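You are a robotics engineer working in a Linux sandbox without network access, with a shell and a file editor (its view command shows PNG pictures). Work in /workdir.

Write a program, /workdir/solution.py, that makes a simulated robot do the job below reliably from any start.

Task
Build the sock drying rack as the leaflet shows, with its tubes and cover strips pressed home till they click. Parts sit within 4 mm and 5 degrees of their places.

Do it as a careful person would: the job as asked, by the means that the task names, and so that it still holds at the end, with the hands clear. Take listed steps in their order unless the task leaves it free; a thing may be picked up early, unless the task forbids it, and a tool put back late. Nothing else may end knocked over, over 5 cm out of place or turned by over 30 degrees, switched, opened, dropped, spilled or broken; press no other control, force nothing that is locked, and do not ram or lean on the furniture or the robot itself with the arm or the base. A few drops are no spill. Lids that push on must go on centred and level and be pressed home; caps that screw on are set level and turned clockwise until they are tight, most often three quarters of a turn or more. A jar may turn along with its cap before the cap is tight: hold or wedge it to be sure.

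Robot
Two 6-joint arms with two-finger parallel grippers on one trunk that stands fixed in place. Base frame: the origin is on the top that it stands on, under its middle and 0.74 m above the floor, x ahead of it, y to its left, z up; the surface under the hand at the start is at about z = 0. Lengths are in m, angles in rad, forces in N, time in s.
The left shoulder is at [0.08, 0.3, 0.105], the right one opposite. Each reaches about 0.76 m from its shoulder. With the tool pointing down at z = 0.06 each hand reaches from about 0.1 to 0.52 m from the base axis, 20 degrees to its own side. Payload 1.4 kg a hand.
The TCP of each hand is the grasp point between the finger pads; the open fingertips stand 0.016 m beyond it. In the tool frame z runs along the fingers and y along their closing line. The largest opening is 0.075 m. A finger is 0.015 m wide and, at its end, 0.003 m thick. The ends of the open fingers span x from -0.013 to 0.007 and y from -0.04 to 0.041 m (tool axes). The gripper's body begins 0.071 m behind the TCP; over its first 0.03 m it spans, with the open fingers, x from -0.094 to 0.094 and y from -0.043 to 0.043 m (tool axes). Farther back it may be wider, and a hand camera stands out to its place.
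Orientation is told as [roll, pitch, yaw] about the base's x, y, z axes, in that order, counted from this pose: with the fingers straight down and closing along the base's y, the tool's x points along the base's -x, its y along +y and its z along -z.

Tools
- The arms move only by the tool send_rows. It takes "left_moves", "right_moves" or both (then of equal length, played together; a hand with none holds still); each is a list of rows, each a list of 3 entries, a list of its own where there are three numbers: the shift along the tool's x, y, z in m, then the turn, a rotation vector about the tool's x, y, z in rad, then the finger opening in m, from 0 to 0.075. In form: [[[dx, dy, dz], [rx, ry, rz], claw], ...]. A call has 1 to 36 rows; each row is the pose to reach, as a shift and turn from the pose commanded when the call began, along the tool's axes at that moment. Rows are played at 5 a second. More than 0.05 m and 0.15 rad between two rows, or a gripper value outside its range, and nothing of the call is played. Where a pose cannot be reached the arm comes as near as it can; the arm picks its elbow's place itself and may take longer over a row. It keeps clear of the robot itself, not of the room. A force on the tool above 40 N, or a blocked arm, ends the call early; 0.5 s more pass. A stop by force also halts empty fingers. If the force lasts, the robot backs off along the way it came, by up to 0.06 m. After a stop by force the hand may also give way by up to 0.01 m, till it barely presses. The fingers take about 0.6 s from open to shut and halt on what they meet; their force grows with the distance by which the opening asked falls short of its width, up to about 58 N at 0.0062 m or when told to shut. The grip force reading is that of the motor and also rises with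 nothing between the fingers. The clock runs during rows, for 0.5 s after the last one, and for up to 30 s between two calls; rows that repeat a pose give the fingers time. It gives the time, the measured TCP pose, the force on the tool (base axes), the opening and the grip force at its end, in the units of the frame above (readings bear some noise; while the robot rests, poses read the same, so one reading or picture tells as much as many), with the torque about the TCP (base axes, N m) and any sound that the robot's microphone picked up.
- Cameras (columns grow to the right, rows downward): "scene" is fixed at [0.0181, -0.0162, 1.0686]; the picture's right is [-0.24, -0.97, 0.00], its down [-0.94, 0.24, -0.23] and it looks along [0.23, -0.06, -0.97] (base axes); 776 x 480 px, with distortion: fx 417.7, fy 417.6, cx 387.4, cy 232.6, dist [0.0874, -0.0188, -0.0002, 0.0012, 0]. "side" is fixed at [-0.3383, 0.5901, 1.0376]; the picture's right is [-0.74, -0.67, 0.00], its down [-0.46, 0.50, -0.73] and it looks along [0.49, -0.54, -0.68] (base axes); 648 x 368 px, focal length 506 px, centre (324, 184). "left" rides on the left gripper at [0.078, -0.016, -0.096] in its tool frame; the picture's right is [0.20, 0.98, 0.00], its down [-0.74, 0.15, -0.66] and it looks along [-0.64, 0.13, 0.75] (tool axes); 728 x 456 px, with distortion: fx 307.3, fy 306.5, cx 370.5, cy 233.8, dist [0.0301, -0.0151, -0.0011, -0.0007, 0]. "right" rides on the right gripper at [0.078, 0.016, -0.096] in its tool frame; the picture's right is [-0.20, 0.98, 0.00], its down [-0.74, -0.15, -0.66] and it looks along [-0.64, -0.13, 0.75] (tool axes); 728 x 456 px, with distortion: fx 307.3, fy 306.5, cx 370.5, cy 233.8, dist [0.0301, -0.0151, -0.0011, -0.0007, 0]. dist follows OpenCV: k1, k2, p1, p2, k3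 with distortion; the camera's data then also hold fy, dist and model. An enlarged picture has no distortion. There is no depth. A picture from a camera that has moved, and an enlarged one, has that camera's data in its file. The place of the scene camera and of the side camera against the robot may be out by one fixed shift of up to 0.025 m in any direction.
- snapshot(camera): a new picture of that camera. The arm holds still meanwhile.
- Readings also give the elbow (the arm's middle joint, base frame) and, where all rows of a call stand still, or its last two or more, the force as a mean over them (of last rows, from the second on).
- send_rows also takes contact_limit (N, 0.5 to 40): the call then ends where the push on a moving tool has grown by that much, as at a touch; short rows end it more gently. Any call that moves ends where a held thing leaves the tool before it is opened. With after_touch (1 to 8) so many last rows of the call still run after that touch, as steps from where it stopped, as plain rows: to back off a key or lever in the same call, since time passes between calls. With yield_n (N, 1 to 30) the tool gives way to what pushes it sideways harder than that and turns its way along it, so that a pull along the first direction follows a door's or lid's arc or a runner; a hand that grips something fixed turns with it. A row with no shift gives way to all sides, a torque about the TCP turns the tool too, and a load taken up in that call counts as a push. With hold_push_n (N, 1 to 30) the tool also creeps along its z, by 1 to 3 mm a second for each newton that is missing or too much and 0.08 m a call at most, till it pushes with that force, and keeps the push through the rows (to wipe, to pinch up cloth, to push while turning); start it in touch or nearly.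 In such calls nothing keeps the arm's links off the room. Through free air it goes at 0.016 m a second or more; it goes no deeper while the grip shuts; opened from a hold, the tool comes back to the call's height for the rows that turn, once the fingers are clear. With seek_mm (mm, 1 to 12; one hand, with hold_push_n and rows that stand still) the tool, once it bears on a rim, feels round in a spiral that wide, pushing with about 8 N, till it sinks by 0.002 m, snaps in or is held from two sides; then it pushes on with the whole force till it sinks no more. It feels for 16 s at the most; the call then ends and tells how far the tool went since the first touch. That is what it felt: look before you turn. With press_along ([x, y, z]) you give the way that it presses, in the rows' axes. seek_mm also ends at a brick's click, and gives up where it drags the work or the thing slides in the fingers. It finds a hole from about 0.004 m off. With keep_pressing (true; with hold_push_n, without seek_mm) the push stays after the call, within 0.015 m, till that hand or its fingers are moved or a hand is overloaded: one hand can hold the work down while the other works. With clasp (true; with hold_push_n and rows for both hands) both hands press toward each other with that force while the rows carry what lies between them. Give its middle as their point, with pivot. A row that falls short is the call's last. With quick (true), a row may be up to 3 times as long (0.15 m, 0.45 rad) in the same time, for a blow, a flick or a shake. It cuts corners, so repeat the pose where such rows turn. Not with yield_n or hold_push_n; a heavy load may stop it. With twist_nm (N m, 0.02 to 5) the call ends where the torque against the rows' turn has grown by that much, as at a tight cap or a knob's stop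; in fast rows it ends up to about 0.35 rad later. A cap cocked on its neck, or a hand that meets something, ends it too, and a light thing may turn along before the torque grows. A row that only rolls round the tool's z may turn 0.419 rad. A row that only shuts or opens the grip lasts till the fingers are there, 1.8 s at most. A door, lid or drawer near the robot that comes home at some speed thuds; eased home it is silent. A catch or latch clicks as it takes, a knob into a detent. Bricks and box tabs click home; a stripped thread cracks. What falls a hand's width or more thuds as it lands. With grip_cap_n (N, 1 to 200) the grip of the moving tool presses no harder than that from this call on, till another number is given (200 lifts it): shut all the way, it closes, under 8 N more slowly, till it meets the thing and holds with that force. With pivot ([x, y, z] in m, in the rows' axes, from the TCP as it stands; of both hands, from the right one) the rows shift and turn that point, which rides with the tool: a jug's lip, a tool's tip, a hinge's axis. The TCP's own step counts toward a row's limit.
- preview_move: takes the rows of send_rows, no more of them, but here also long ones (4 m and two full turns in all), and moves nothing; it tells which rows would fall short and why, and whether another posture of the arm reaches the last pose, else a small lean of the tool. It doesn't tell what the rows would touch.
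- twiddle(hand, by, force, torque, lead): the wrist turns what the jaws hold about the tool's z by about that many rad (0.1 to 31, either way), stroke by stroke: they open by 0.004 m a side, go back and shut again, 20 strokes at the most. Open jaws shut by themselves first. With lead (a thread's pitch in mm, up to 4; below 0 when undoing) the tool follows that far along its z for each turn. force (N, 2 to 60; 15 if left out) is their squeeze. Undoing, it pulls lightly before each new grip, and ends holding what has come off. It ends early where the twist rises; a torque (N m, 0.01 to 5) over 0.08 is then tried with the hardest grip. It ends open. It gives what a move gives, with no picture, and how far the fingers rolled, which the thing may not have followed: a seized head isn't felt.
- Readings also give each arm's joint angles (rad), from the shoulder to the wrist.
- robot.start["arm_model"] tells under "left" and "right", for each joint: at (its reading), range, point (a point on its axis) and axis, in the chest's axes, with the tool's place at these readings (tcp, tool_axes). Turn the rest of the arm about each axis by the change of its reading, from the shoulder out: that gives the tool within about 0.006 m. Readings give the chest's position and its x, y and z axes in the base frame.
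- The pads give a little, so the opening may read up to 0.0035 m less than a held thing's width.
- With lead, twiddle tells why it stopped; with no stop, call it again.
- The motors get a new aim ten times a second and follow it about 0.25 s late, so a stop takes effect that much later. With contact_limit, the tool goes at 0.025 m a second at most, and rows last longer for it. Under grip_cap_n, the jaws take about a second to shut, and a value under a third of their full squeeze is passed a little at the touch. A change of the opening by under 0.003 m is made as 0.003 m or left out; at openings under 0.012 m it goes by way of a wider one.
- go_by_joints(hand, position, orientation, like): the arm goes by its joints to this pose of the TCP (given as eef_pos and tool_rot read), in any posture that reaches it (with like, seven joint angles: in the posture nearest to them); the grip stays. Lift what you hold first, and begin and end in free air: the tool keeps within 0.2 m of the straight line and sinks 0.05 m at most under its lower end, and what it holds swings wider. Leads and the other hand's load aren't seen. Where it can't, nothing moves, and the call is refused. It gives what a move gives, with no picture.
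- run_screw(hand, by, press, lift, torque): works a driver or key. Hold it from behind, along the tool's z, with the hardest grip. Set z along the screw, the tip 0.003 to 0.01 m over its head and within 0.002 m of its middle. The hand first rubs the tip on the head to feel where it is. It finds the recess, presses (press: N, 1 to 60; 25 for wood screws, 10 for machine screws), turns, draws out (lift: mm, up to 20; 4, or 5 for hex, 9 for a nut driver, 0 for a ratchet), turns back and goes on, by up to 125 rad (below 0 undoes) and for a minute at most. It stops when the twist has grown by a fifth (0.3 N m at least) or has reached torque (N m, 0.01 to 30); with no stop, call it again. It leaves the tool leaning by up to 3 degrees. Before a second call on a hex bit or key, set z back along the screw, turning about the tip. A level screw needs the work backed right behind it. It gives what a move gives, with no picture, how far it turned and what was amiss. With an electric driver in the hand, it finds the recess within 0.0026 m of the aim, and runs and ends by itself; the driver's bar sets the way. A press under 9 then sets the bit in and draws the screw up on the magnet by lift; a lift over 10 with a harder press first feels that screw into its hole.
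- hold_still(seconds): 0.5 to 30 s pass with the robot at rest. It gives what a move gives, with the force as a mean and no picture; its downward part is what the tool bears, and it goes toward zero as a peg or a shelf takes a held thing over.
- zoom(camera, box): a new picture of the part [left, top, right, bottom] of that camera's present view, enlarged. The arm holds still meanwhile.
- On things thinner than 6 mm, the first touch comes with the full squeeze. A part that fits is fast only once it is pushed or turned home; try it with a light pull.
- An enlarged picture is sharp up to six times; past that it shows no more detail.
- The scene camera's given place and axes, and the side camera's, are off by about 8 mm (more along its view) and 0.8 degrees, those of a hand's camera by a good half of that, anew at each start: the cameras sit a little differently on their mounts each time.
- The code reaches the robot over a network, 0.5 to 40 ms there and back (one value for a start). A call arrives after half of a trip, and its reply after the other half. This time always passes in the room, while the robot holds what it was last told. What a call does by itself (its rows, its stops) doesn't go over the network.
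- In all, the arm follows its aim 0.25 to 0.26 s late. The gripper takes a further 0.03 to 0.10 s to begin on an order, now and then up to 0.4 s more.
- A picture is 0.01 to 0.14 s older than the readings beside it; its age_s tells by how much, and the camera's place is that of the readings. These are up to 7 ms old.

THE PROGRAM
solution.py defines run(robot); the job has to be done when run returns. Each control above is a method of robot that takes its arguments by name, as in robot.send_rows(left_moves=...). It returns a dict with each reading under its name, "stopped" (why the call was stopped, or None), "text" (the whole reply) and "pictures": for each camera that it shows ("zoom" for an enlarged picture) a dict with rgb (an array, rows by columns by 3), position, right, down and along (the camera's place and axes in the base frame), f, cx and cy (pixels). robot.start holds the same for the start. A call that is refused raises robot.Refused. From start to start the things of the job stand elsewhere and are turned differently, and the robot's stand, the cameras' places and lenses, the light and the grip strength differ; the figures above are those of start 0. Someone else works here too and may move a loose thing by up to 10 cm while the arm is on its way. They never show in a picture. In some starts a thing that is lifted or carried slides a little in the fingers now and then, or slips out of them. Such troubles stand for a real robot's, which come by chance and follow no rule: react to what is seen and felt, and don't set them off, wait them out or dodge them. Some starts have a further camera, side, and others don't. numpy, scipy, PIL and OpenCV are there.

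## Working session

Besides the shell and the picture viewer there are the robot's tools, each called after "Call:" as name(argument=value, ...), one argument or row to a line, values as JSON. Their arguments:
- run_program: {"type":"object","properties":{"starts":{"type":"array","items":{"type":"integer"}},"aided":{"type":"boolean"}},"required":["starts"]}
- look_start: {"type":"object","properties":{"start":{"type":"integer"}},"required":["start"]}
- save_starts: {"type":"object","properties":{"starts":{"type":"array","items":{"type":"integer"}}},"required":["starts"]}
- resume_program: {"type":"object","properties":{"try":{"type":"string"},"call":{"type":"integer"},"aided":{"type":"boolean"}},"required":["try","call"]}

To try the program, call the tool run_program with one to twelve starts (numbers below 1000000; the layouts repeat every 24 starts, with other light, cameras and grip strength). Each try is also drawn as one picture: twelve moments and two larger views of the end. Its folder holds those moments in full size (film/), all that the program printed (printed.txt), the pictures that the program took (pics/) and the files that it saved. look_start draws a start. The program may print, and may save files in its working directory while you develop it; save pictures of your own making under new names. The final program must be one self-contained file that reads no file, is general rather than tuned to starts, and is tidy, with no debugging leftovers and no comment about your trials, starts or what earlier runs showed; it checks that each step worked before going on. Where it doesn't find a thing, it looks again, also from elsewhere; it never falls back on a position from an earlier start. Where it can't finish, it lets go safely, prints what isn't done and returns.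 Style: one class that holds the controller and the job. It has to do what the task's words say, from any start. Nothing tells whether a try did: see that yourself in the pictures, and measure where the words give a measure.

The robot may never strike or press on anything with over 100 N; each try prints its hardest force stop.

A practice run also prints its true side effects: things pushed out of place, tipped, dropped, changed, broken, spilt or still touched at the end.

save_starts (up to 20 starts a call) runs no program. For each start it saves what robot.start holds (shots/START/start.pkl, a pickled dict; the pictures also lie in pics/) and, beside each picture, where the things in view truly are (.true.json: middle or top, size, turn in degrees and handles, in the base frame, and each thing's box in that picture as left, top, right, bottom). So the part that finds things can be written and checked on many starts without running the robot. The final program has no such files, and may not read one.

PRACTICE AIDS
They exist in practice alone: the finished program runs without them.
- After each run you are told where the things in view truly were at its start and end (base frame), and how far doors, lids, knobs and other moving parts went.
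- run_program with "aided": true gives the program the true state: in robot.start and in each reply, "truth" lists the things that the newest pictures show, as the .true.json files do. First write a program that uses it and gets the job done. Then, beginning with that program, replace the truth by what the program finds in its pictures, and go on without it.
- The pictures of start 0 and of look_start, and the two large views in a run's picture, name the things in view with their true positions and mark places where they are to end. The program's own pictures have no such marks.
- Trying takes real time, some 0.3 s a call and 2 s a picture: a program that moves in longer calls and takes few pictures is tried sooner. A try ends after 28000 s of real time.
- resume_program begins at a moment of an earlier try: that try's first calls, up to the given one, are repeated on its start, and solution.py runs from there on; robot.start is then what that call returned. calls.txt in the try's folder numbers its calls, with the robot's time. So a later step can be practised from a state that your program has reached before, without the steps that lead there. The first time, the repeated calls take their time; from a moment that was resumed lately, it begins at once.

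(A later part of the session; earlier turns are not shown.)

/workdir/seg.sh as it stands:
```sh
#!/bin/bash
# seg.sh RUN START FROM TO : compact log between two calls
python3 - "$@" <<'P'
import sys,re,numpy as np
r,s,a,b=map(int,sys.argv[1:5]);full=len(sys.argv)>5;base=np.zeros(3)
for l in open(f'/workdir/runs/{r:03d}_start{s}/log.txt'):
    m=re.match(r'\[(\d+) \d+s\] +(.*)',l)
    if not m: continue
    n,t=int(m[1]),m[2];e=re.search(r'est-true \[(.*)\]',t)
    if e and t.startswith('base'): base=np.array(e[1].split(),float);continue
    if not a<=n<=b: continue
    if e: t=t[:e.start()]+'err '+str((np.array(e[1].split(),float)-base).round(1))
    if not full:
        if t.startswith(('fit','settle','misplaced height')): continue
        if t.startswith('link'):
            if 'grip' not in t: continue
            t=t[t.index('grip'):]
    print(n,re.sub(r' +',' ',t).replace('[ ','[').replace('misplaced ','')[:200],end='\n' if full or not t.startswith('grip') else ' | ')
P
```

```bash
cd /workdir && ./seg.sh 27 404 670 808 | grep -vE 'rod true|base true|rail true|^[0-9]+ (base|strip) \[|ALIGN strip|hits' | awk '$1<700 || $1>766' | cut -c1-200
```

```text
670 inspect rod [1.2 -0.6 1.7 2.1 -0.5 1. ]
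670 inspect rod [0.9 0.2 1.7 1.4 0.2 1. ]
670 inspect rod [1.1 0.7 1.4 1.7 0.8 0.6]
670 inspect rod [1.3 0.6 1.4 2. 0.7 0.5]
670 inspect rod [2.1 0.9 1.6 2.3 0.9 0.3]
670 inspect rod [2.5 -1.7 1.5 2.4 -1.7 0.7]
670 ==== PICK right strip [235.6 -276.4 5. ] grasp [-40. 0. 17.5] -30.0
670 turn [0. 0. 0.] q [41. 16. 233. 99. 42. -92.] guard [82.5]
675 strip true [258. -283. 5.] tilt 0 err [-1.1 -1. -0. ]
675 pick strip [0.2 -0.1 -0. 0.2 -0.1 -0. ]
679 glide [-4.1 -0.8 0.4 -7.3 18.3 3.4] F [-6.3, 5.3, 7.3] gap 0.0411 trail [2.3 4.8 0.6] [2.1 4.7 0.6] [1.5 4.2 0.4] [1.3 4. 0.3]
681 STOPPED stopped in row 6 (right hand): the held thing left the tool; the commanded pose is now the measured one
681 TEXT send_rows ['stopped in row 6 (right hand): the held thing left the tool; the commanded pose is now the measured one']
682 !! TROUBLE RuntimeError: stopped in row 6 (right hand): the held thing left the tool; the commanded pose is now the measured one IN ['assemble', 'advance', 'pick', 'glide', 'play']
683 !! LOSE strip [234.8 -276.8 48.3]
685 glide [-0.5 0.1 0.5 -1.2 5.4 -0.1] F [0.3, -0.1, -2.7] gap 0.015
691 try strip 0.0 [132.7 130.9 193.9]
692 try strip 0.0 [197.5 -96.1 193.9]
693 try strip 1.0 [238.2 -276.6 4.8]
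694 try strip 1.0 [238.2 -276.6 4.9]
695 try strip 0.56 [239.8 -276.7 13. ]
696 try strip 0 [130.2 -307.8 15.7]
697 try strip 0 [133.4 -308.1 20.7]
697 locate strip True strip true [260. -284. 5.] tilt 0 err [-0.7 0. -0.2]
697 inspect rod [1.2 -0.6 1.7 2.1 -0.5 1. ]
697 inspect rod [0.9 0.2 1.8 1.3 0.2 1. ]
697 inspect rod [1.1 0.6 1.5 1.7 0.7 0.6]
697 inspect rod [1.3 0.7 1.5 2. 0.8 0.5]
697 inspect rod [2.1 0.9 1.6 2.2 0.9 0.3]
697 inspect rod [2.5 -1.8 1.5 2.4 -1.8 0.7]
697 ==== PICK right strip [238.2 -276.6 4.8] grasp [-40. 0. 17.5] -30.0
697 turn [0. 0. 180.] q [-33. 1. 248. 81. -55. 137.] guard [76.8]
768 strip true [187. 118. 194.] tilt 0 err [1.8 0.7 1.4]
768 ==== PICK right strip [131.9 -308.2 5. ] grasp [80. 0. 17.5] 7.0
768 turn [0. 0. 0.] q [62. -47. 261. 96. -12. -77.] guard [6.8]
773 strip true [154. -315. 5.] tilt 0 err [-0.5 -0.9 -0. ]
773 pick strip [0.3 -0.2 -0. 0.4 -0.2 0. ]
777 glide [-4.2 -2.7 -0.3 -9.2 20.7 -3.1] F [-5.4, 1.1, 10.2] gap 0.0416 trail [3.7 4. 0. ] [3.4 4. 0.1] [3.3 3.8 -0. ] [3.2 3.8 -0.1]
779 glide [-0.3 -0.3 0.9 5.9 -6. -0.5] F [0.6, -1.4, -3.3] gap 0.019
779 ==== PLACE strip [314. -572.2 0. ] [314. -572.2 0. ]
779 turn [0. 0. 180.] q [-100. 72. 126. 113. 7. 102.] guard [215.2]
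783 watcher True [53.5 -136.1 260.3] [-1.3 0.2 1.6 -0.2 0.2 -0.8]
786 grip [-1.7 -0.4 -0.7 -1.8 1.8 7.3] | 786 strip true [340. -571. 55.] tilt 2 err [-2.1 -2.5 -1.5]
790 grip [-0.9 -0.3 -0.4 -6.3 -4.3 7.3] | 790 strip true [336. -578. 21.] tilt 1 err [-1.5 -2.3 -1.7]
790 line_up strip [-0.9 -0.6 13.5 -0.6 -0.7 15.2]
791 glide [0.4 0.3 1.8 -1.9 -3.6 0.3] F [0.4, -0.1, 1.3] gap 0.019
792 glide [0.5 0. 1.8 -3.7 -0.6 1. ] F [-1.9, 2.6, -0.3] gap 0.019
793 press 6 [-0.7 0.9 -2.3 5.5 4.8 0.4] F [0.51, -0.92, 3.5]
796 grip [-1.2 -0.3 -0.2 -6.3 -9.3 8.1] | 796 strip true [337. -576. 5.] tilt 1 err [-2.5 -2.4 -2.2]
796 insert strip [-0.8 1.3 -2.3 -0.6 1.2 -2. ]
796 inserted
798 TEXT send_rows ['heard: thud, thud']
799 glide [-0.8 1.1 -7.3 17.1 10.4 1. ] F [-0.5, 0.6, -2.6] gap 0.0419
802 strip true [187. 118. 194.] tilt 0 err [148.2 -697.7 -189. ]
802 !! TROUBLE RuntimeError: the strip or its seat is not where it should be IN ['assemble', 'advance', 'place', 'look_at_work']
808 !! LOSE strip [314. -572.2 5. ]
```

```bash
cd /workdir && ./seg.sh 27 419 602 735 | grep -vE 'rod true|base true|rail true|^[0-9]+ (base|strip) \[|ALIGN strip|hits' | cut -c1-180 | head -75
```

```text
602 inspect rod [2. -1. -0.2 2. -1.1 -0.4]
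602 ==== PICK right strip [109.9 -534.5 5. ] grasp [60. 0. 17.5] 38.0
602 turn [0. 0. 0.] q [-141. -17. 250. 21. -27. -43.] guard [44.8]
606 strip true [99. -535. 5.] tilt 0 err [0.3 -1.5 -0. ]
606 pick strip [0.1 -0.1 -0. -0.1 -0.2 -0. ]
610 glide [-1.5 5. -0.3 21.2 5.2 -3. ] F [-1.4, 5.9, 15.7] gap 0.0416 trail [4. 2.1 -2.8] [4.2 1.4 -3. ] [4. 1.9 -2.8] [4.1 1.6 -2.8]
612 STOPPED stopped in row 6 (right hand): the held thing left the tool; the commanded pose is now the measured one
612 TEXT send_rows ['stopped in row 6 (right hand): the held thing left the tool; the commanded pose is now the measured one']
613 !! TROUBLE RuntimeError: stopped in row 6 (right hand): the held thing left the tool; the commanded pose is now the measured one IN ['assemble', 'advance', 'pick', 'glide', 'pl
614 !! LOSE strip [111. -535. 46.7]
619 try strip 0.0 [177.6 -218.1 193.6]
620 try strip 0.0 [400.7 -228. 193.2]
621 try strip 1.0 [111.1 -539.5 4.9]
622 try strip 0 [212.9 -569.4 14.7]
623 try strip 0 [215.2 -570. 20.2]
624 try strip 0.37 [150.4 -597.7 9.8]
625 try strip 0.26 [145.2 -596.2 14.4]
625 locate strip True strip true [100. -540. 5.] tilt 0 err [0.5 -1.4 -0.1]
625 inspect rod [2. -1. -0.2 2. -1.1 -0.4]
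625 ==== PICK right strip [111.1 -539.5 4.9] grasp [-40. 0. 17.5] -30.0
625 turn [0. 0. 0.] q [-127. 47. 190. 126. 21. -26.] guard [62.9]
629 strip true [100. -540. 5.] tilt 0 err [0.3 -1.4 -1.4]
629 pick strip [-0.5 -0.2 -0.2 -0.2 0. -2.5]
633 glide [-1.3 2.9 3.7 12. 4.9 3.2] F [0.5, -0.7, 9.9] gap 0.0422 trail [5.4 -0.7 -1.3] [5.1 -0.4 -1.3] [5. -0.4 -1.2] [4.6 0.2 -1.7]
635 glide [1.3 0.5 -1.4 -2.5 -1.4 1. ] F [-0.2, -0.3, -2.2] gap 0.0195
635 ==== PLACE strip [0. -0. 39.] [400.8 -228. 188.2]
635 turn [4. 0. 180.] q [-3. 16. 151. 139. -57. 154.] guard [171.6]
639 watcher True [140. -25.8 263.2] [-1.3 -0. 1.6 0.5 -0.2 -0.2]
642 ALIGN grip strip [0. 0. 1. -0. -10.5 -0. ]
642 strip true [393. -229. 252.] tilt 15 err [0.7 0.3 -1.1]
646 ALIGN grip strip [0. -0. 1. 0. -10.5 -0. ]
646 strip true [389. -230. 205.] tilt 4 err [0.4 0.4 -0.9]
646 line_up strip [-0.6 0.7 10.2 -0.4 0.7 10.8]
650 ALIGN grip strip [-0. -0. 1. -0. -10.5 0. ]
650 strip true [392. -231. 209.] tilt 5 err [1. 0.5 -1. ]
650 line_up strip [3. -0.2 14.6 3.5 -0.2 14.5]
654 ALIGN grip strip [0. 0. 1. -0. -10.5 0. ]
654 strip true [393. -231. 210.] tilt 5 err [0.1 0.1 -0.5]
654 line_up strip [3.4 -0.5 16.1 3.1 -0.5 16.1]
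658 ALIGN grip strip [-0. -0. 1. 0. -10.5 0. ]
658 strip true [392. -231. 210.] tilt 5 err [0.6 -0.4 -0.7]
658 line_up strip [2.8 -1.1 15.8 2.7 -1.1 16. ]
662 ALIGN grip strip [0. -0. 1. 0. -10.5 -0. ]
662 strip true [390. -229. 210.] tilt 4 err [0.9 -0.4 -0.6]
662 line_up strip [1.3 0.9 16. 1.1 0.9 15.8]
666 ALIGN grip strip [-0. 0. 1. 0. -0. -0.]
666 strip true [394. -230. 213.] tilt 6 err [0.7 -0.2 -0.6]
666 line_up strip [5. 0.2 19.1 4.9 0.2 19. ]
667 glide [7.1 0.2 8.9 -0. -52.8 0. ] F [4.4, -0.7, 8.5] gap 0.0192
669 press 6 [5.3 -0.1 6.8 -2.4 -25.9 2.3] F [1.26, -0.48, 8.87]
669 !! MISS
670 glide [4.5 0.2 1.2 2.4 -63.8 -0.8] F [1.0, 0.3, -2.4] gap 0.0192
673 ALIGN grip strip [0. 0. 1. -0. -10.5 -0. ]
673 strip true [401. -231. 220.] tilt 9 err [0.2 0.4 -0.9]
677 ALIGN grip strip [0. 0. 1. -0. -10.5 -0. ]
677 strip true [399. -231. 210.] tilt 6 err [0.2 0.6 -0.9]
677 line_up strip [9.1 -0. 15.9 9.6 -0.1 15.7]
681 ALIGN grip strip [0. 0. 1. -0. -10.5 -0. ]
681 strip true [398. -231. 208.] tilt 6 err [0.2 0.3 -0.2]
681 line_up strip [8.4 -0.4 14.6 8.3 -0.4 14.4]
685 ALIGN grip strip [-0. 0. 1. -0. -10.5 0. ]
685 strip true [400. -231. 213.] tilt 7 err [1. 0.2 -0.7]
685 line_up strip [11.2 -0.4 19.1 11.3 -0.4 19. ]
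689 ALIGN grip strip [-0. 0. 1. 0. -10.5 0. ]
689 strip true [398. -230. 209.] tilt 6 err [1.1 -0.2 -0.7]
689 line_up strip [9.2 0.1 15.2 9.4 0. 14.7]
693 ALIGN grip strip [0. 0. 1. -0. -10.5 -0. ]
693 strip true [398. -231. 209.] tilt 6 err [0.3 -0.2 -1. ]
693 line_up strip [8.6 -0.9 14.7 8.3 -0.9 14.6]
697 ALIGN grip strip [0. 0. 1. -0. -10.5 -0. ]
697 strip true [399. -230. 214.] tilt 7 err [1. 0.6 -0.6]
697 line_up strip [10.3 1. 20.2 10.3 1. 20.2]
698 glide [10.6 -0.5 9.1 -1. -73. -0.1] F [4.3, 0.8, 6.8] gap 0.0192
700 press 6 [6.3 -1.4 6.9 -5.6 -38. -1.3] F [1.58, -0.85, 10.34]
700 !! MISS
```

```bash
cd /workdir; wc -l src/*.py
```

```text
   101 src/dev.py
    16 src/draw.py
   180 src/kin.py
   770 src/main.py
   330 src/plan.py
   284 src/shapes.py
   344 src/vision.py
  2025 total
```

```bash
cd /workdir; cat src/main.py | sed -n 1,420p
```

```text
# ---------------------------------------------------------------- the job

BAR_PATTERNS = {"base": (GREY, 0.01, 0.28, 0.21), "rail": (TEAL, 0.03, 0.215, 0.022),
                "strip": (YELLOW, 0.008, 0.215, 0.02), "rest": (WHITE, 0.024, 0.262, 0.009, NOTCHES),
                "holder": (WOOD, 0.022, 0.23, 0.062), "rod": (WHITE, 0.01, 0.262, 0.009),
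                "tube": (GREY, 0.008, 0.16, 0.014)}
LYING = {"tube": [shifted((-TUBE_LENGTH / 2, 0, TUBE_R)) @ turned(1, np.pi / 2) @ turned(2, np.pi / 2)],
         "rail": [np.eye(4)] + [shifted((0, s * 0.026, 0.016)) @ turned(0, s * 1.73) for s in (-1, 1)],
         "rod": [shifted(0.007 * UP)],
         "strip": [np.eye(4), shifted((0, STRIP_TOP / 2, HALF_WIDTH)) @ turned(0, np.pi / 2)]}
LAYING = {**LYING, "strip": [np.eye(4), shifted(0.012 * UP) @ turned(0, 0.9)]}  # one on edge is left to tip over
FIXTURES = "holder", "rest"
PARKING_YAWS = (2.3, 1.1, 0.0)
SHAKE = FRICTION * (1, 1, -1, 1, 1, 1)
PRESS_SPOTS = {"tube": [(0, 0, TUBE_LENGTH)], "strip": [(x, 0, STRIP_TOP) for x in (0, -0.08, 0.08, 0)]}
MOST_STEPS, MOST_FAILURES = 70, 8  # in all, and with one part
DETOUR = 4  # the cost of laying a part down to take it anew
SURVEYING = (-1.7, -0.7, 0.7, 0.7, -0.7, -1.9), (1.7, 1.0, 2.4, 1.45, 0.7, 1.9)  # ranges of postures
WATCHING = (-2.2, -0.8, 0.6, -0.3, -1.25, -1.95), (2.2, 1.2, 2.6, 1.48, 1.25, 1.95)
WIDEST_TURN = 2.0  # rad within one call, whose rotation vectors must stay well under half a turn


def play_of(thing, shift, turn):
    """How a resting thing may differ from where it is believed to be, given its looseness sideways."""
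    if not thing.parent:
        upright = thing.local[2, :3] ** 2
        return spread(shift * (1 - upright) + 0.05, turn * upright + 0.02) + thing.astray * spread(0.5, (2, 0.3, 0.3))
    if thing.kind == "tube":
        return spread((shift / 2, shift / 2, 0.3), (1, 1, 0.01))
    if thing.kind == "rod":
        return spread((2 * shift, shift, 0.3), (0.01, 0.1, turn))
    return spread((shift, shift, 0.3), (0.3, 0.1, turn))


def doubt_of_guess(thing):
    """By how many millimetres and degrees a thing may be off the place that its colour suggests."""
    if thing.kind in ("base", "holder"):
        return {"x": 33, "y": 30, "yaw": 15}
    if thing.kind != "tube":
        return {"x": 33, "y": 9, "yaw": 5}
    if thing.parent:
        return {}
    return {"x": 12, "y": 12} if thing.local[2, 2] > 0.5 else {"x": 15, "z": 45, "pitch": 7}


def poses_of(things):
    return [(thing, thing.local, thing.parent, thing.seat) for thing in things]


def restore(poses):
    for thing, local, parent, seat in poses:
        thing.local, thing.parent, thing.seat = local, parent, seat


def misplacement(part, pose):
    """How far a part's mating ends are from where they would be in a pose."""
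    ends = HANDLING[part.kind].ends
    return apply(where(part), ends) - apply(pose, ends)


class RackBuilder:
    """Looks at the kit, calibrates the arms on it and puts the parts in one after the other."""

    def __init__(self, robot):
        self.robot = robot
        self.troubles = RuntimeError, ValueError, robot.Refused
        self.rng = np.random.default_rng(0)
        self.arms = [make_arm(hand, robot.start) for hand in ARM_FOOT]
        self.scene = make_thing("scene", camera_pose(robot.start["pictures"]["scene"]), play=spread((8, 8, 20), 0.8))
        for camera in [self.scene] + [arm.camera for arm in self.arms]:
            camera.table = table_colour(robot.start["pictures"][camera.kind])
            camera.view = make_view(robot.start["pictures"][camera.kind], camera)
        self.body, self.room = make_thing("body", np.eye(4)), make_thing("room", np.eye(4))
        self.kit = make_kit()
        self.base = self.kit[0]
        self.seats = make_seats(self.base)
        self.things = []  # all whose place is known
        self.part, self.seat = self.base, None  # the part in work, and where it is going
        self.outset = None  # the view from above before the work begins

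    # ------------------------------------------------------------ moving

    def hear(self, reply):
        for arm in self.arms:
            if arm.hand + "_eef_pos" in reply:
                read_arm(arm, reply)
        self.part.clicks += len(re.findall(r"heard.*(snap|click)", reply["text"]))
        return reply

    def play(self, arm, postures, opening=None):
        """Sends the arm through the postures, one a row where the steps are short enough."""
        arm.opening = arm.opening if opening is None else opening
        if headroom(np.array(postures)).min() < -0.2:
            raise RuntimeError("a pose is out of reach")
        arm.watching = False
        postures = [arm.command, *np.clip(postures, Q_LOW + arm.sag, Q_HIGH + arm.sag)]
        path = np.array(sum(map(paced, postures, postures[1:]), []))
        while len(path):
            moves = twist(inv(link_frames(arm.command - arm.sag)[6]) @ link_frames(path[:36] - arm.sag)[:, 6])
            moves = moves[np.maximum.accumulate(np.linalg.norm(moves[:, 3:], axis=1)) < WIDEST_TURN]
            rows = [[move[:3].tolist(), move[3:].tolist(), float(arm.opening)] for move in moves]
            reply = self.hear(self.robot.send_rows(**{arm.hand + "_moves": rows}))
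            short = re.search(r"out of reach.*?row (\d+).*", reply["text"])
            if reply["stopped"] or short:
                arm.command = arm.q + arm.sag if reply["stopped"] else path[max(int(short[1]) - 2, 0)]
                arm.in_step = False
                self.get_in_step(arm)
                raise RuntimeError(reply["stopped"] or short[0])
            arm.command, path = path[len(rows) - 1], path[len(rows):]
            if arm.load and not arm.opening and not self.grips(arm, arm.load):
                raise RuntimeError(f"the {arm.load.kind} has slipped out of the fingers")
        return reply

    def get_in_step(self, arm):
        """Rows count from the commanded pose, which is uncertain after a stop; this sets it anew."""
        if not arm.in_step:
            T = shifted(ARM_FOOT[arm.hand]) @ link_frames(arm.q)[6]
            turn = Rotation.from_matrix((T @ TOOL_DOWN)[:3, :3]).as_euler("xyz")
            with contextlib.suppress(self.robot.Refused):
                reply = self.robot.go_by_joints(hand=arm.hand, position=T[:3, 3].tolist(), orientation=turn.tolist(),
                                                like=arm.readings)
                arm.command, arm.sag, arm.in_step = arm.q, 0, True
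                self.hear(reply)

    def shake(self, arm, q, size):
        """Shakes the joints out of their friction, ever less."""
        swings = [q + SHAKE * swing * (-1) ** i for i, swing in enumerate(np.linspace(size, 0.7, 8))]
        self.play(arm, paced(arm.command, q, 0.012) + list(np.repeat(swings, 2, axis=0)) + [q])

    def settle(self, arm, q, tries=1):
        """Brings the free arm to rest at q, and allows in this place for what it sags off its aim."""
        for _ in range(tries):
            self.shake(arm, q, 1.6)
            sag = np.clip(arm.sag + 0.6 * (arm.q - q), -FRICTION, FRICTION)
            arm.command, arm.sag = q + sag - arm.sag, sag
            miss = twist(inv(link_frames(q)[6]) @ link_frames(arm.q)[6])
            if np.linalg.norm(miss / spread(1.5, 0.6)) < 1:
                break

    def glide(self, arm, T, step=0.012, within=np.inf):
        """Moves the tool straight to T, each joint's aim leading by its friction."""
        here = where(arm.tool)
        move = twist(inv(here) @ T)
        count = 2 + int(max(np.linalg.norm(move[:3]) / step, np.linalg.norm(move[3:]) / 0.06))
        path = easy_posture(arm, here @ untwist(np.outer(np.linspace(0, 1, count + 1)[1:], move)))
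        lead = FRICTION * np.tanh(np.diff([arm.q, *path], axis=0) * count / 0.004)
        reply = self.play(arm, list(path + lead) + [path[-1] + lead[-1]])
        for _ in range(3):
            if np.linalg.norm((where(arm.tool) - T)[:3, 3]) > within:
                lead = np.clip(arm.command - path[-1] + 0.8 * (path[-1] - arm.q), -2 * FRICTION, 2 * FRICTION)
                reply = self.play(arm, [path[-1] + lead] * 2)
        return reply

    def other(self, arm):
        return self.arms[arm is self.arms[0]]

    def obstacles(self, arm, but=None):
        things = [thing for thing in self.things if thing not in (arm.load, but)]
        return surroundings([self.body, self.room] + things, self.other(arm))

    def space_for(self, arm):
        """A function that gives the arm's clearance in any postures, with what it holds now."""
        obstacles = self.obstacles(arm)
        load = arm.load and load_beads(arm.load.kind, self.grasp_of(arm))
        gap = arm.gap if arm.load else arm.opening
        return lambda q: np.min([clearance(arm, q, gap, load, obstacles), guard_clearance(arm, q) - 0.01,
                                 (outreach(q) - 0.02) / 2], 0)

    def travel(self, arm, goal):
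        """Goes to a posture by a way that keeps clear of everything."""
        self.get_in_step(arm)
        route = headroom(goal) > 0 and find_route(arm.q, goal, self.space_for(arm), self.rng)
        if not route:
            raise RuntimeError("there is no free way for the arm")
        route[0] = arm.command = arm.command - arm.sag
        arm.sag = 0
        self.play(arm, sum((paced(a, b, 0.03 if arm.load else 0.04) for a, b in zip(route, route[1:])), []) + [goal] * 2)

    def park(self, arm, yaw=PARKING_YAWS[0]):
        """Swings the arm aside; with a part in the hand, it waits over the place where it took that."""
        goal = arm.lifted if arm.load else np.array([yaw * np.sign(ARM_FOOT[arm.hand][1]), 0.15, 0.95, 1.4, 0, 0])
        if span(arm.command, goal) > 0.01:
            self.travel(arm, goal)

    def park_both(self, yaw=PARKING_YAWS[0]):
        first, second = sorted(self.arms, key=lambda arm: not arm.watching)
        with contextlib.suppress(RuntimeError):
            self.park(first, yaw)
        self.park(second, yaw)
        self.park(first, yaw)

    def rise(self, arm, height):
        """Takes the hand straight up toward a height, as far as it reaches."""
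        poses = shifted(np.linspace(0, max(height - where(arm.tool)[2, 3], 0) * UP, 20)) @ where(arm.tool)
        reached = np.minimum.accumulate(headroom(easy_posture(arm, poses))) > -0.05
        self.glide(arm, poses[max(reached.sum() - 1, 0)], 0.015)

    # ------------------------------------------------------------ looking

    def snapshot(self, camera):
        camera.view = make_view(self.hear(self.robot.snapshot(camera=camera.kind))["pictures"][camera.kind], camera)
        return camera.view

    def close_up(self, camera, things, margin=0.015):
        """An enlarged view of some things."""
        size = camera.view.size
        pixels = np.clip(project(camera.view, extent(things, margin))[0], 0, size)
        half = np.clip((np.ptp(pixels, axis=0) / size).max(), 1 / 6, 1) * size / 2
        middle = np.clip((pixels.min(0) + pixels.max(0)) / 2, half, size - half)
        box = np.clip([middle - half, middle + half], 0, size).ravel().tolist()
        return make_view(self.hear(self.robot.zoom(camera=camera.kind, box=box))["pictures"]["zoom"], camera)

    def limbs(self):
        return [self.body] + [thing for arm in self.arms for thing in [*arm.links.values(), *arm.fingers]]

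    def occluders(self):
        return self.things + self.limbs()

    def of_kind(self, *kinds):
        return [thing for thing in self.things if thing.kind in kinds]

    def group_of(self, carrier):
        """A thing with all that it carries."""
        return [thing for thing in self.kit if carrier in lineage(thing)]

    def lose(self, thing):
        """Forgets where a thing is."""
        group = self.group_of(thing)
        self.things = [other for other in self.things if other not in group]
        put(thing, where(thing), None, None)
        thing.seat, thing.clicks, thing.astray = None, 0, thing.kind in LYING

    def guesses(self, thing, view):
        """Yields places where a thing may be. One that went astray may have fallen over, or onto the rack."""
        colour, height, *bars = BAR_PATTERNS[thing.kind]
        if thing.astray:
            yield from filter(None, self.free_seats(thing.kind) + [thing.origin])
        if thing.kind == "tube":
            view = changes(view, self.outset) if view.camera is self.scene else view
            yield from (make_thing("seat", shifted((x, y, 0))) for x, y in match_posts(view, self.limbs()))
        former, poses = heading_of(thing.local), LYING[thing.kind] if thing.astray else [np.eye(4)]
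        for level in (0, RAIL_LEVEL + RAIL_TOP)[:1 + thing.astray]:
            for x, y, heading in match_bars(view, self.limbs(), colour, level + height, *bars):
                place = shifted((x, y, level)) @ turned(2, heading + np.pi * np.round((former - heading) / np.pi))
                if not level or covers(self.base, (x, y, 0)):
                    yield from (make_thing("seat", place @ pose) for pose in poses)

    def try_out(self, thing, camera, free):
        """Fits a thing to a close-up of its guessed place; tells how well that bears it out, and gives the view."""
        group = self.group_of(thing)
        view = self.close_up(camera, group, 0.035)
        eye = where(camera)[:3, 3]
        align([view], group, thing, self.occluders(), 3, **doubt_of_guess(thing))
        if thing.astray and not thing.parent:
            fit_edges([view], group, free, self.occluders() + group)
            rest_on(thing, self.things + [self.room], eye)
        fit = fit_edges([view], group, free, self.occluders() + group, 12)
        share, count = support(fit, group)
        vague = not thing.astray and camera not in free and np.diag(covariance_of(fit, thing))[:2].max() > 1e-6
        core = apply(where(thing), HANDLING.get(thing.kind, HANDLING["spot"]).beads[:, :3])
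        known = np.isfinite(cast(self.of_kind(thing.kind), eye, core)[0]).mean() > 0.6
        in_body = thing.astray and distance_to(obstacles_of([self.body]), core[None], 0)[0] < 0.001
        return 0 if count < 40 or vague or known or in_body else share, view

    def locate(self, thing, camera):
        """Looks for a thing with a camera, and returns the close-up that shows it."""
        group, results = self.group_of(thing), []
        free = group + [camera] * (not self.things)
        unfitted = poses_of(free)
        for place in self.guesses(thing, camera.view):
            self.set_down(thing, place)
            for part in group:
                part.play = play_of(part, 3, 1.5) if part is thing else play_of(part, 0.5, 0.3)
            share, view = self.try_out(thing, camera, free)
            results.append((share, view, poses_of(free)))
            restore(unfitted)
            if share > 0.8 and not thing.astray:
                break
        _, view, poses = max(results + [(0.62, None, unfitted)], key=lambda result: result[0])
        restore(poses)
        self.things += group * bool(view)
        return view

    def missing(self):
        return [thing for thing in self.kit if thing.parent is None and thing not in self.things]

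    def survey(self):
        """Looks from above for all things whose place is unknown, with the arms out of the way in one way after
        the other. The first time, this also corrects the scene camera's pose."""
        for yaw in PARKING_YAWS:
            if not self.missing():
                break
            self.park_both(yaw)
            self.snapshot(self.scene)
            views = [view for thing in self.missing() for view in [self.locate(thing, self.scene)] if view]
            if self.of_kind("base") and not self.of_kind("leaflet"):
                fit_edges(views, self.things, self.things + [self.scene], self.occluders(), 12)
                self.things.append(make_thing("leaflet", leaflet_pose(self.scene.view, where(self.base)[:3, 3])))

    def search(self, thing):
        """Looks for a thing with the hands' cameras, around where it was last known to be."""
        for arm in [arm for arm in self.arms if not arm.load] * 2:
            spots = np.clip(self.rng.normal(where(thing)[:3, 3], 0.15, (12, 3)), (0.15, -0.6, 0), (0.6, 0.6, 0))
            postures = self.viewpoints(arm, WATCHING, spots, 6, 0.9)
            if len(postures):
                self.park(self.other(arm))
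                self.travel(arm, postures[link_frames(postures)[:, 6, 2, 3].argmax()])
                self.look(arm)
                if self.locate(thing, arm.camera):
                    return self.park(arm)
        raise RuntimeError(f"a {thing.kind} is nowhere to be seen")

    def inspect(self):
        """Checks from above that all things are where they are believed to be, and finds those that are not."""
        self.park_both()
        self.base.local, self.base.play = levelled(self.base.local), play_of(self.base, 0.01, 0.01)
        glance = fit_edges([self.snapshot(self.scene)], self.things, [self.base], self.occluders(), 2)
        for carrier in [thing for thing in self.kit if thing.parent is None and thing in self.things]:
            group = [thing for thing in self.group_of(carrier) if thing.kind not in FIXTURES]
            if carrier is self.base or any(self.gone(glance, [thing]) for thing in group):
                free = [thing for thing in group if not self.is_fixed(thing)]
                for thing in free:
                    thing.play = play_of(thing, 2, 1) if thing is carrier else play_of(thing, 1, 0.5)
                fit = fit_edges([self.close_up(self.scene, group)], group, free, self.occluders())
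                for thing in free:
                    if thing in self.things and self.gone(fit, self.group_of(thing)):
                        self.lose(thing)
        self.survey()
        needed = [self.base] + [lineage(part)[-1] for part in self.unfinished() if part.kind == self.unfinished()[0].kind]
        for thing in self.missing():
            if thing in needed:
                self.search(thing)
        for part in self.kit:
            if part.seat and not self.is_fixed(part) and np.abs(misplacement(part, where(part.seat))).max() > 0.003:
                part.seat = None
                part.failures += 1

    def is_fixed(self, part):
        """Whether a part has clicked in or bears others."""
        later = list(itertools.dropwhile(part.kind.__ne__, self.seats))[1:]
        return bool(part.seat) and (part.clicks > 0 or any(other.seat for other in self.of_kind(*later)))

    def gone(self, fit, things):
        """Whether the things should show in a fit's pictures but do so in none."""
        shares = [share for share, count in (support(fit, things, view.camera) for view in fit.views) if count > 20]
        return bool(shares) and max(shares) < 0.5

    def look(self, arm, loose=(), subject=None, sliding=None):
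        """Fits the tool, its load and the loose things to the hand's picture, and to close-ups of some things
        from above and from the other hand if that is watching."""
        arms = [arm] + [other for other in self.arms if other.watching]
        views = [self.snapshot(arm.camera)]
        if subject:
            views += [self.close_up(camera, subject) for camera in [self.scene] + [other.camera for other in arms[1:]]]
        for looking in arms:
            known = min(len(looking.sightings), 5)
            looking.tool.play = spread((12, 7, 5, 4, 3, 2)[known], (3.5, 2, 1.2, 0.9, 0.7, 0.5)[known])
        marks = self.things if len(arm.sightings) > 2 or subject else self.of_kind("base", "rail", "strip")
        free, occluders = [looking.tool for looking in arms] + list(loose), self.occluders()
        if arm.load:
            arm.grip.local = arm.held_at
            free.append(arm.grip)
        believed = poses_of(thing for thing in free if thing is not sliding)
        fit = fit_edges(views, marks, free, occluders, 9 if len(arm.sightings) > 3 else 14)
        fitted, part = poses_of(free), arm.load or sliding
        if sliding and self.has_slid(views, arm, sliding):
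            restore(believed)
            held_at, rival = arm.grip.local, fit_edges(views, marks, free, occluders)
            if agreement(rival, part) > agreement(fit, part) + 3:
                arm.held_at, fit = held_at, rival
            else:
                restore(fitted)
        for looking in arms:
            self.learn(looking, fit)
        return fit

    def has_slid(self, views, arm, thing):
        """Searches farther than a fit reaches, for a part that has slid in the fingers or on the table."""
        part, across = (arm.load, {"z": 12, "pitch": 15}) if arm.load else (thing, {"y": 12, "yaw": 5})
        lengthwise = {"x": 40 if part.kind == "tube" else 110}
        return any([align(views, [part], thing, self.occluders(), 1, **limits) for limits in (across, lengthwise)])

    def learn(self, arm, fit):
        """Improves the arm's calibration by where a fit has shown its tool to be."""
        share, count = support(fit, [thing for thing in self.things if thing is not arm.load], arm.camera)
        covariance = covariance_of(fit, arm.tool)
        if share > 0.65 and count > 40 and np.all(np.diag(covariance) < (0.4 * arm.tool.play) ** 2):
            arm.sightings.append((arm.q, where(arm.tool), covariance))
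            arm.errors = fit_arm_errors(arm.hand, arm.sightings)
        reckoned = true_frames(arm.hand, arm.errors, arm.q)[6]
        arm.bias = inv(reckoned) @ where(arm.tool) if share > 0.5 else np.eye(4)
        arm.tool.local = reckoned @ arm.bias

    def viewpoints(self, arm, ranges, points, least, distance):
        """Free postures in which the hand's camera sees at least so many of the points within that distance."""
        q = self.rng.uniform(*ranges, (30000, 6))
        eyes = true_frames(arm.hand, arm.errors, q)[:, 6] @ arm.camera.local
        x, y, z = np.moveaxis((points - eyes[:, None, :3, 3]) @ eyes[:, :3, :3], -1, 0)
        seen = (np.abs(x) < z) & (y > -0.62 * z) & (y < 0.5 * np.abs(x) - 0.15 * z) & (x * x + y * y + z * z < distance ** 2)
        q = np.vstack([q[(seen.sum(1) >= least) & (eyes[:, 2, 3] > 0.15)][:800], arm.q])
        apart = distance_to(self.obstacles(arm), *arm_beads(arm, q, arm.opening))
        return q[:-1][((apart > (0.045 if arm.sightings else 0.06)) & (self.space_for(arm)(q) > 0.02))[:-1]]

    def post_watcher(self, arm, seat):
        """Brings the other hand to where its camera sees the held part and its seat from the side."""
        watcher, beads = self.other(arm), HANDLING[arm.load.kind].beads[:, :3]
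        points = np.vstack([apply(where(thing), beads) for thing in (arm.load, seat)])
        points = points[points[:, 2] < points[:, 2].min() + 0.13]
        watcher.opening = 0.075
        for least in (len(points), len(points) // 2, len(points) // 4):
            q = self.viewpoints(watcher, WATCHING, points, least, 0.8)
            if len(q) > 5:
                break
        eyes = (true_frames(watcher.hand, watcher.errors, q)[:, 6] @ watcher.camera.local)[:, :3, 3]
        sight = eyes - points.mean(0)
        merit = (0.1 + np.abs(unit(sight) @ where(arm.tool)[:3, 1])) / (0.4 + np.linalg.norm(sight, axis=1))
        best = np.argsort(-merit)[:50]
        screens = [thing for thing in self.things if thing is not arm.load] + [*arm.links.values(), *arm.fingers]
```

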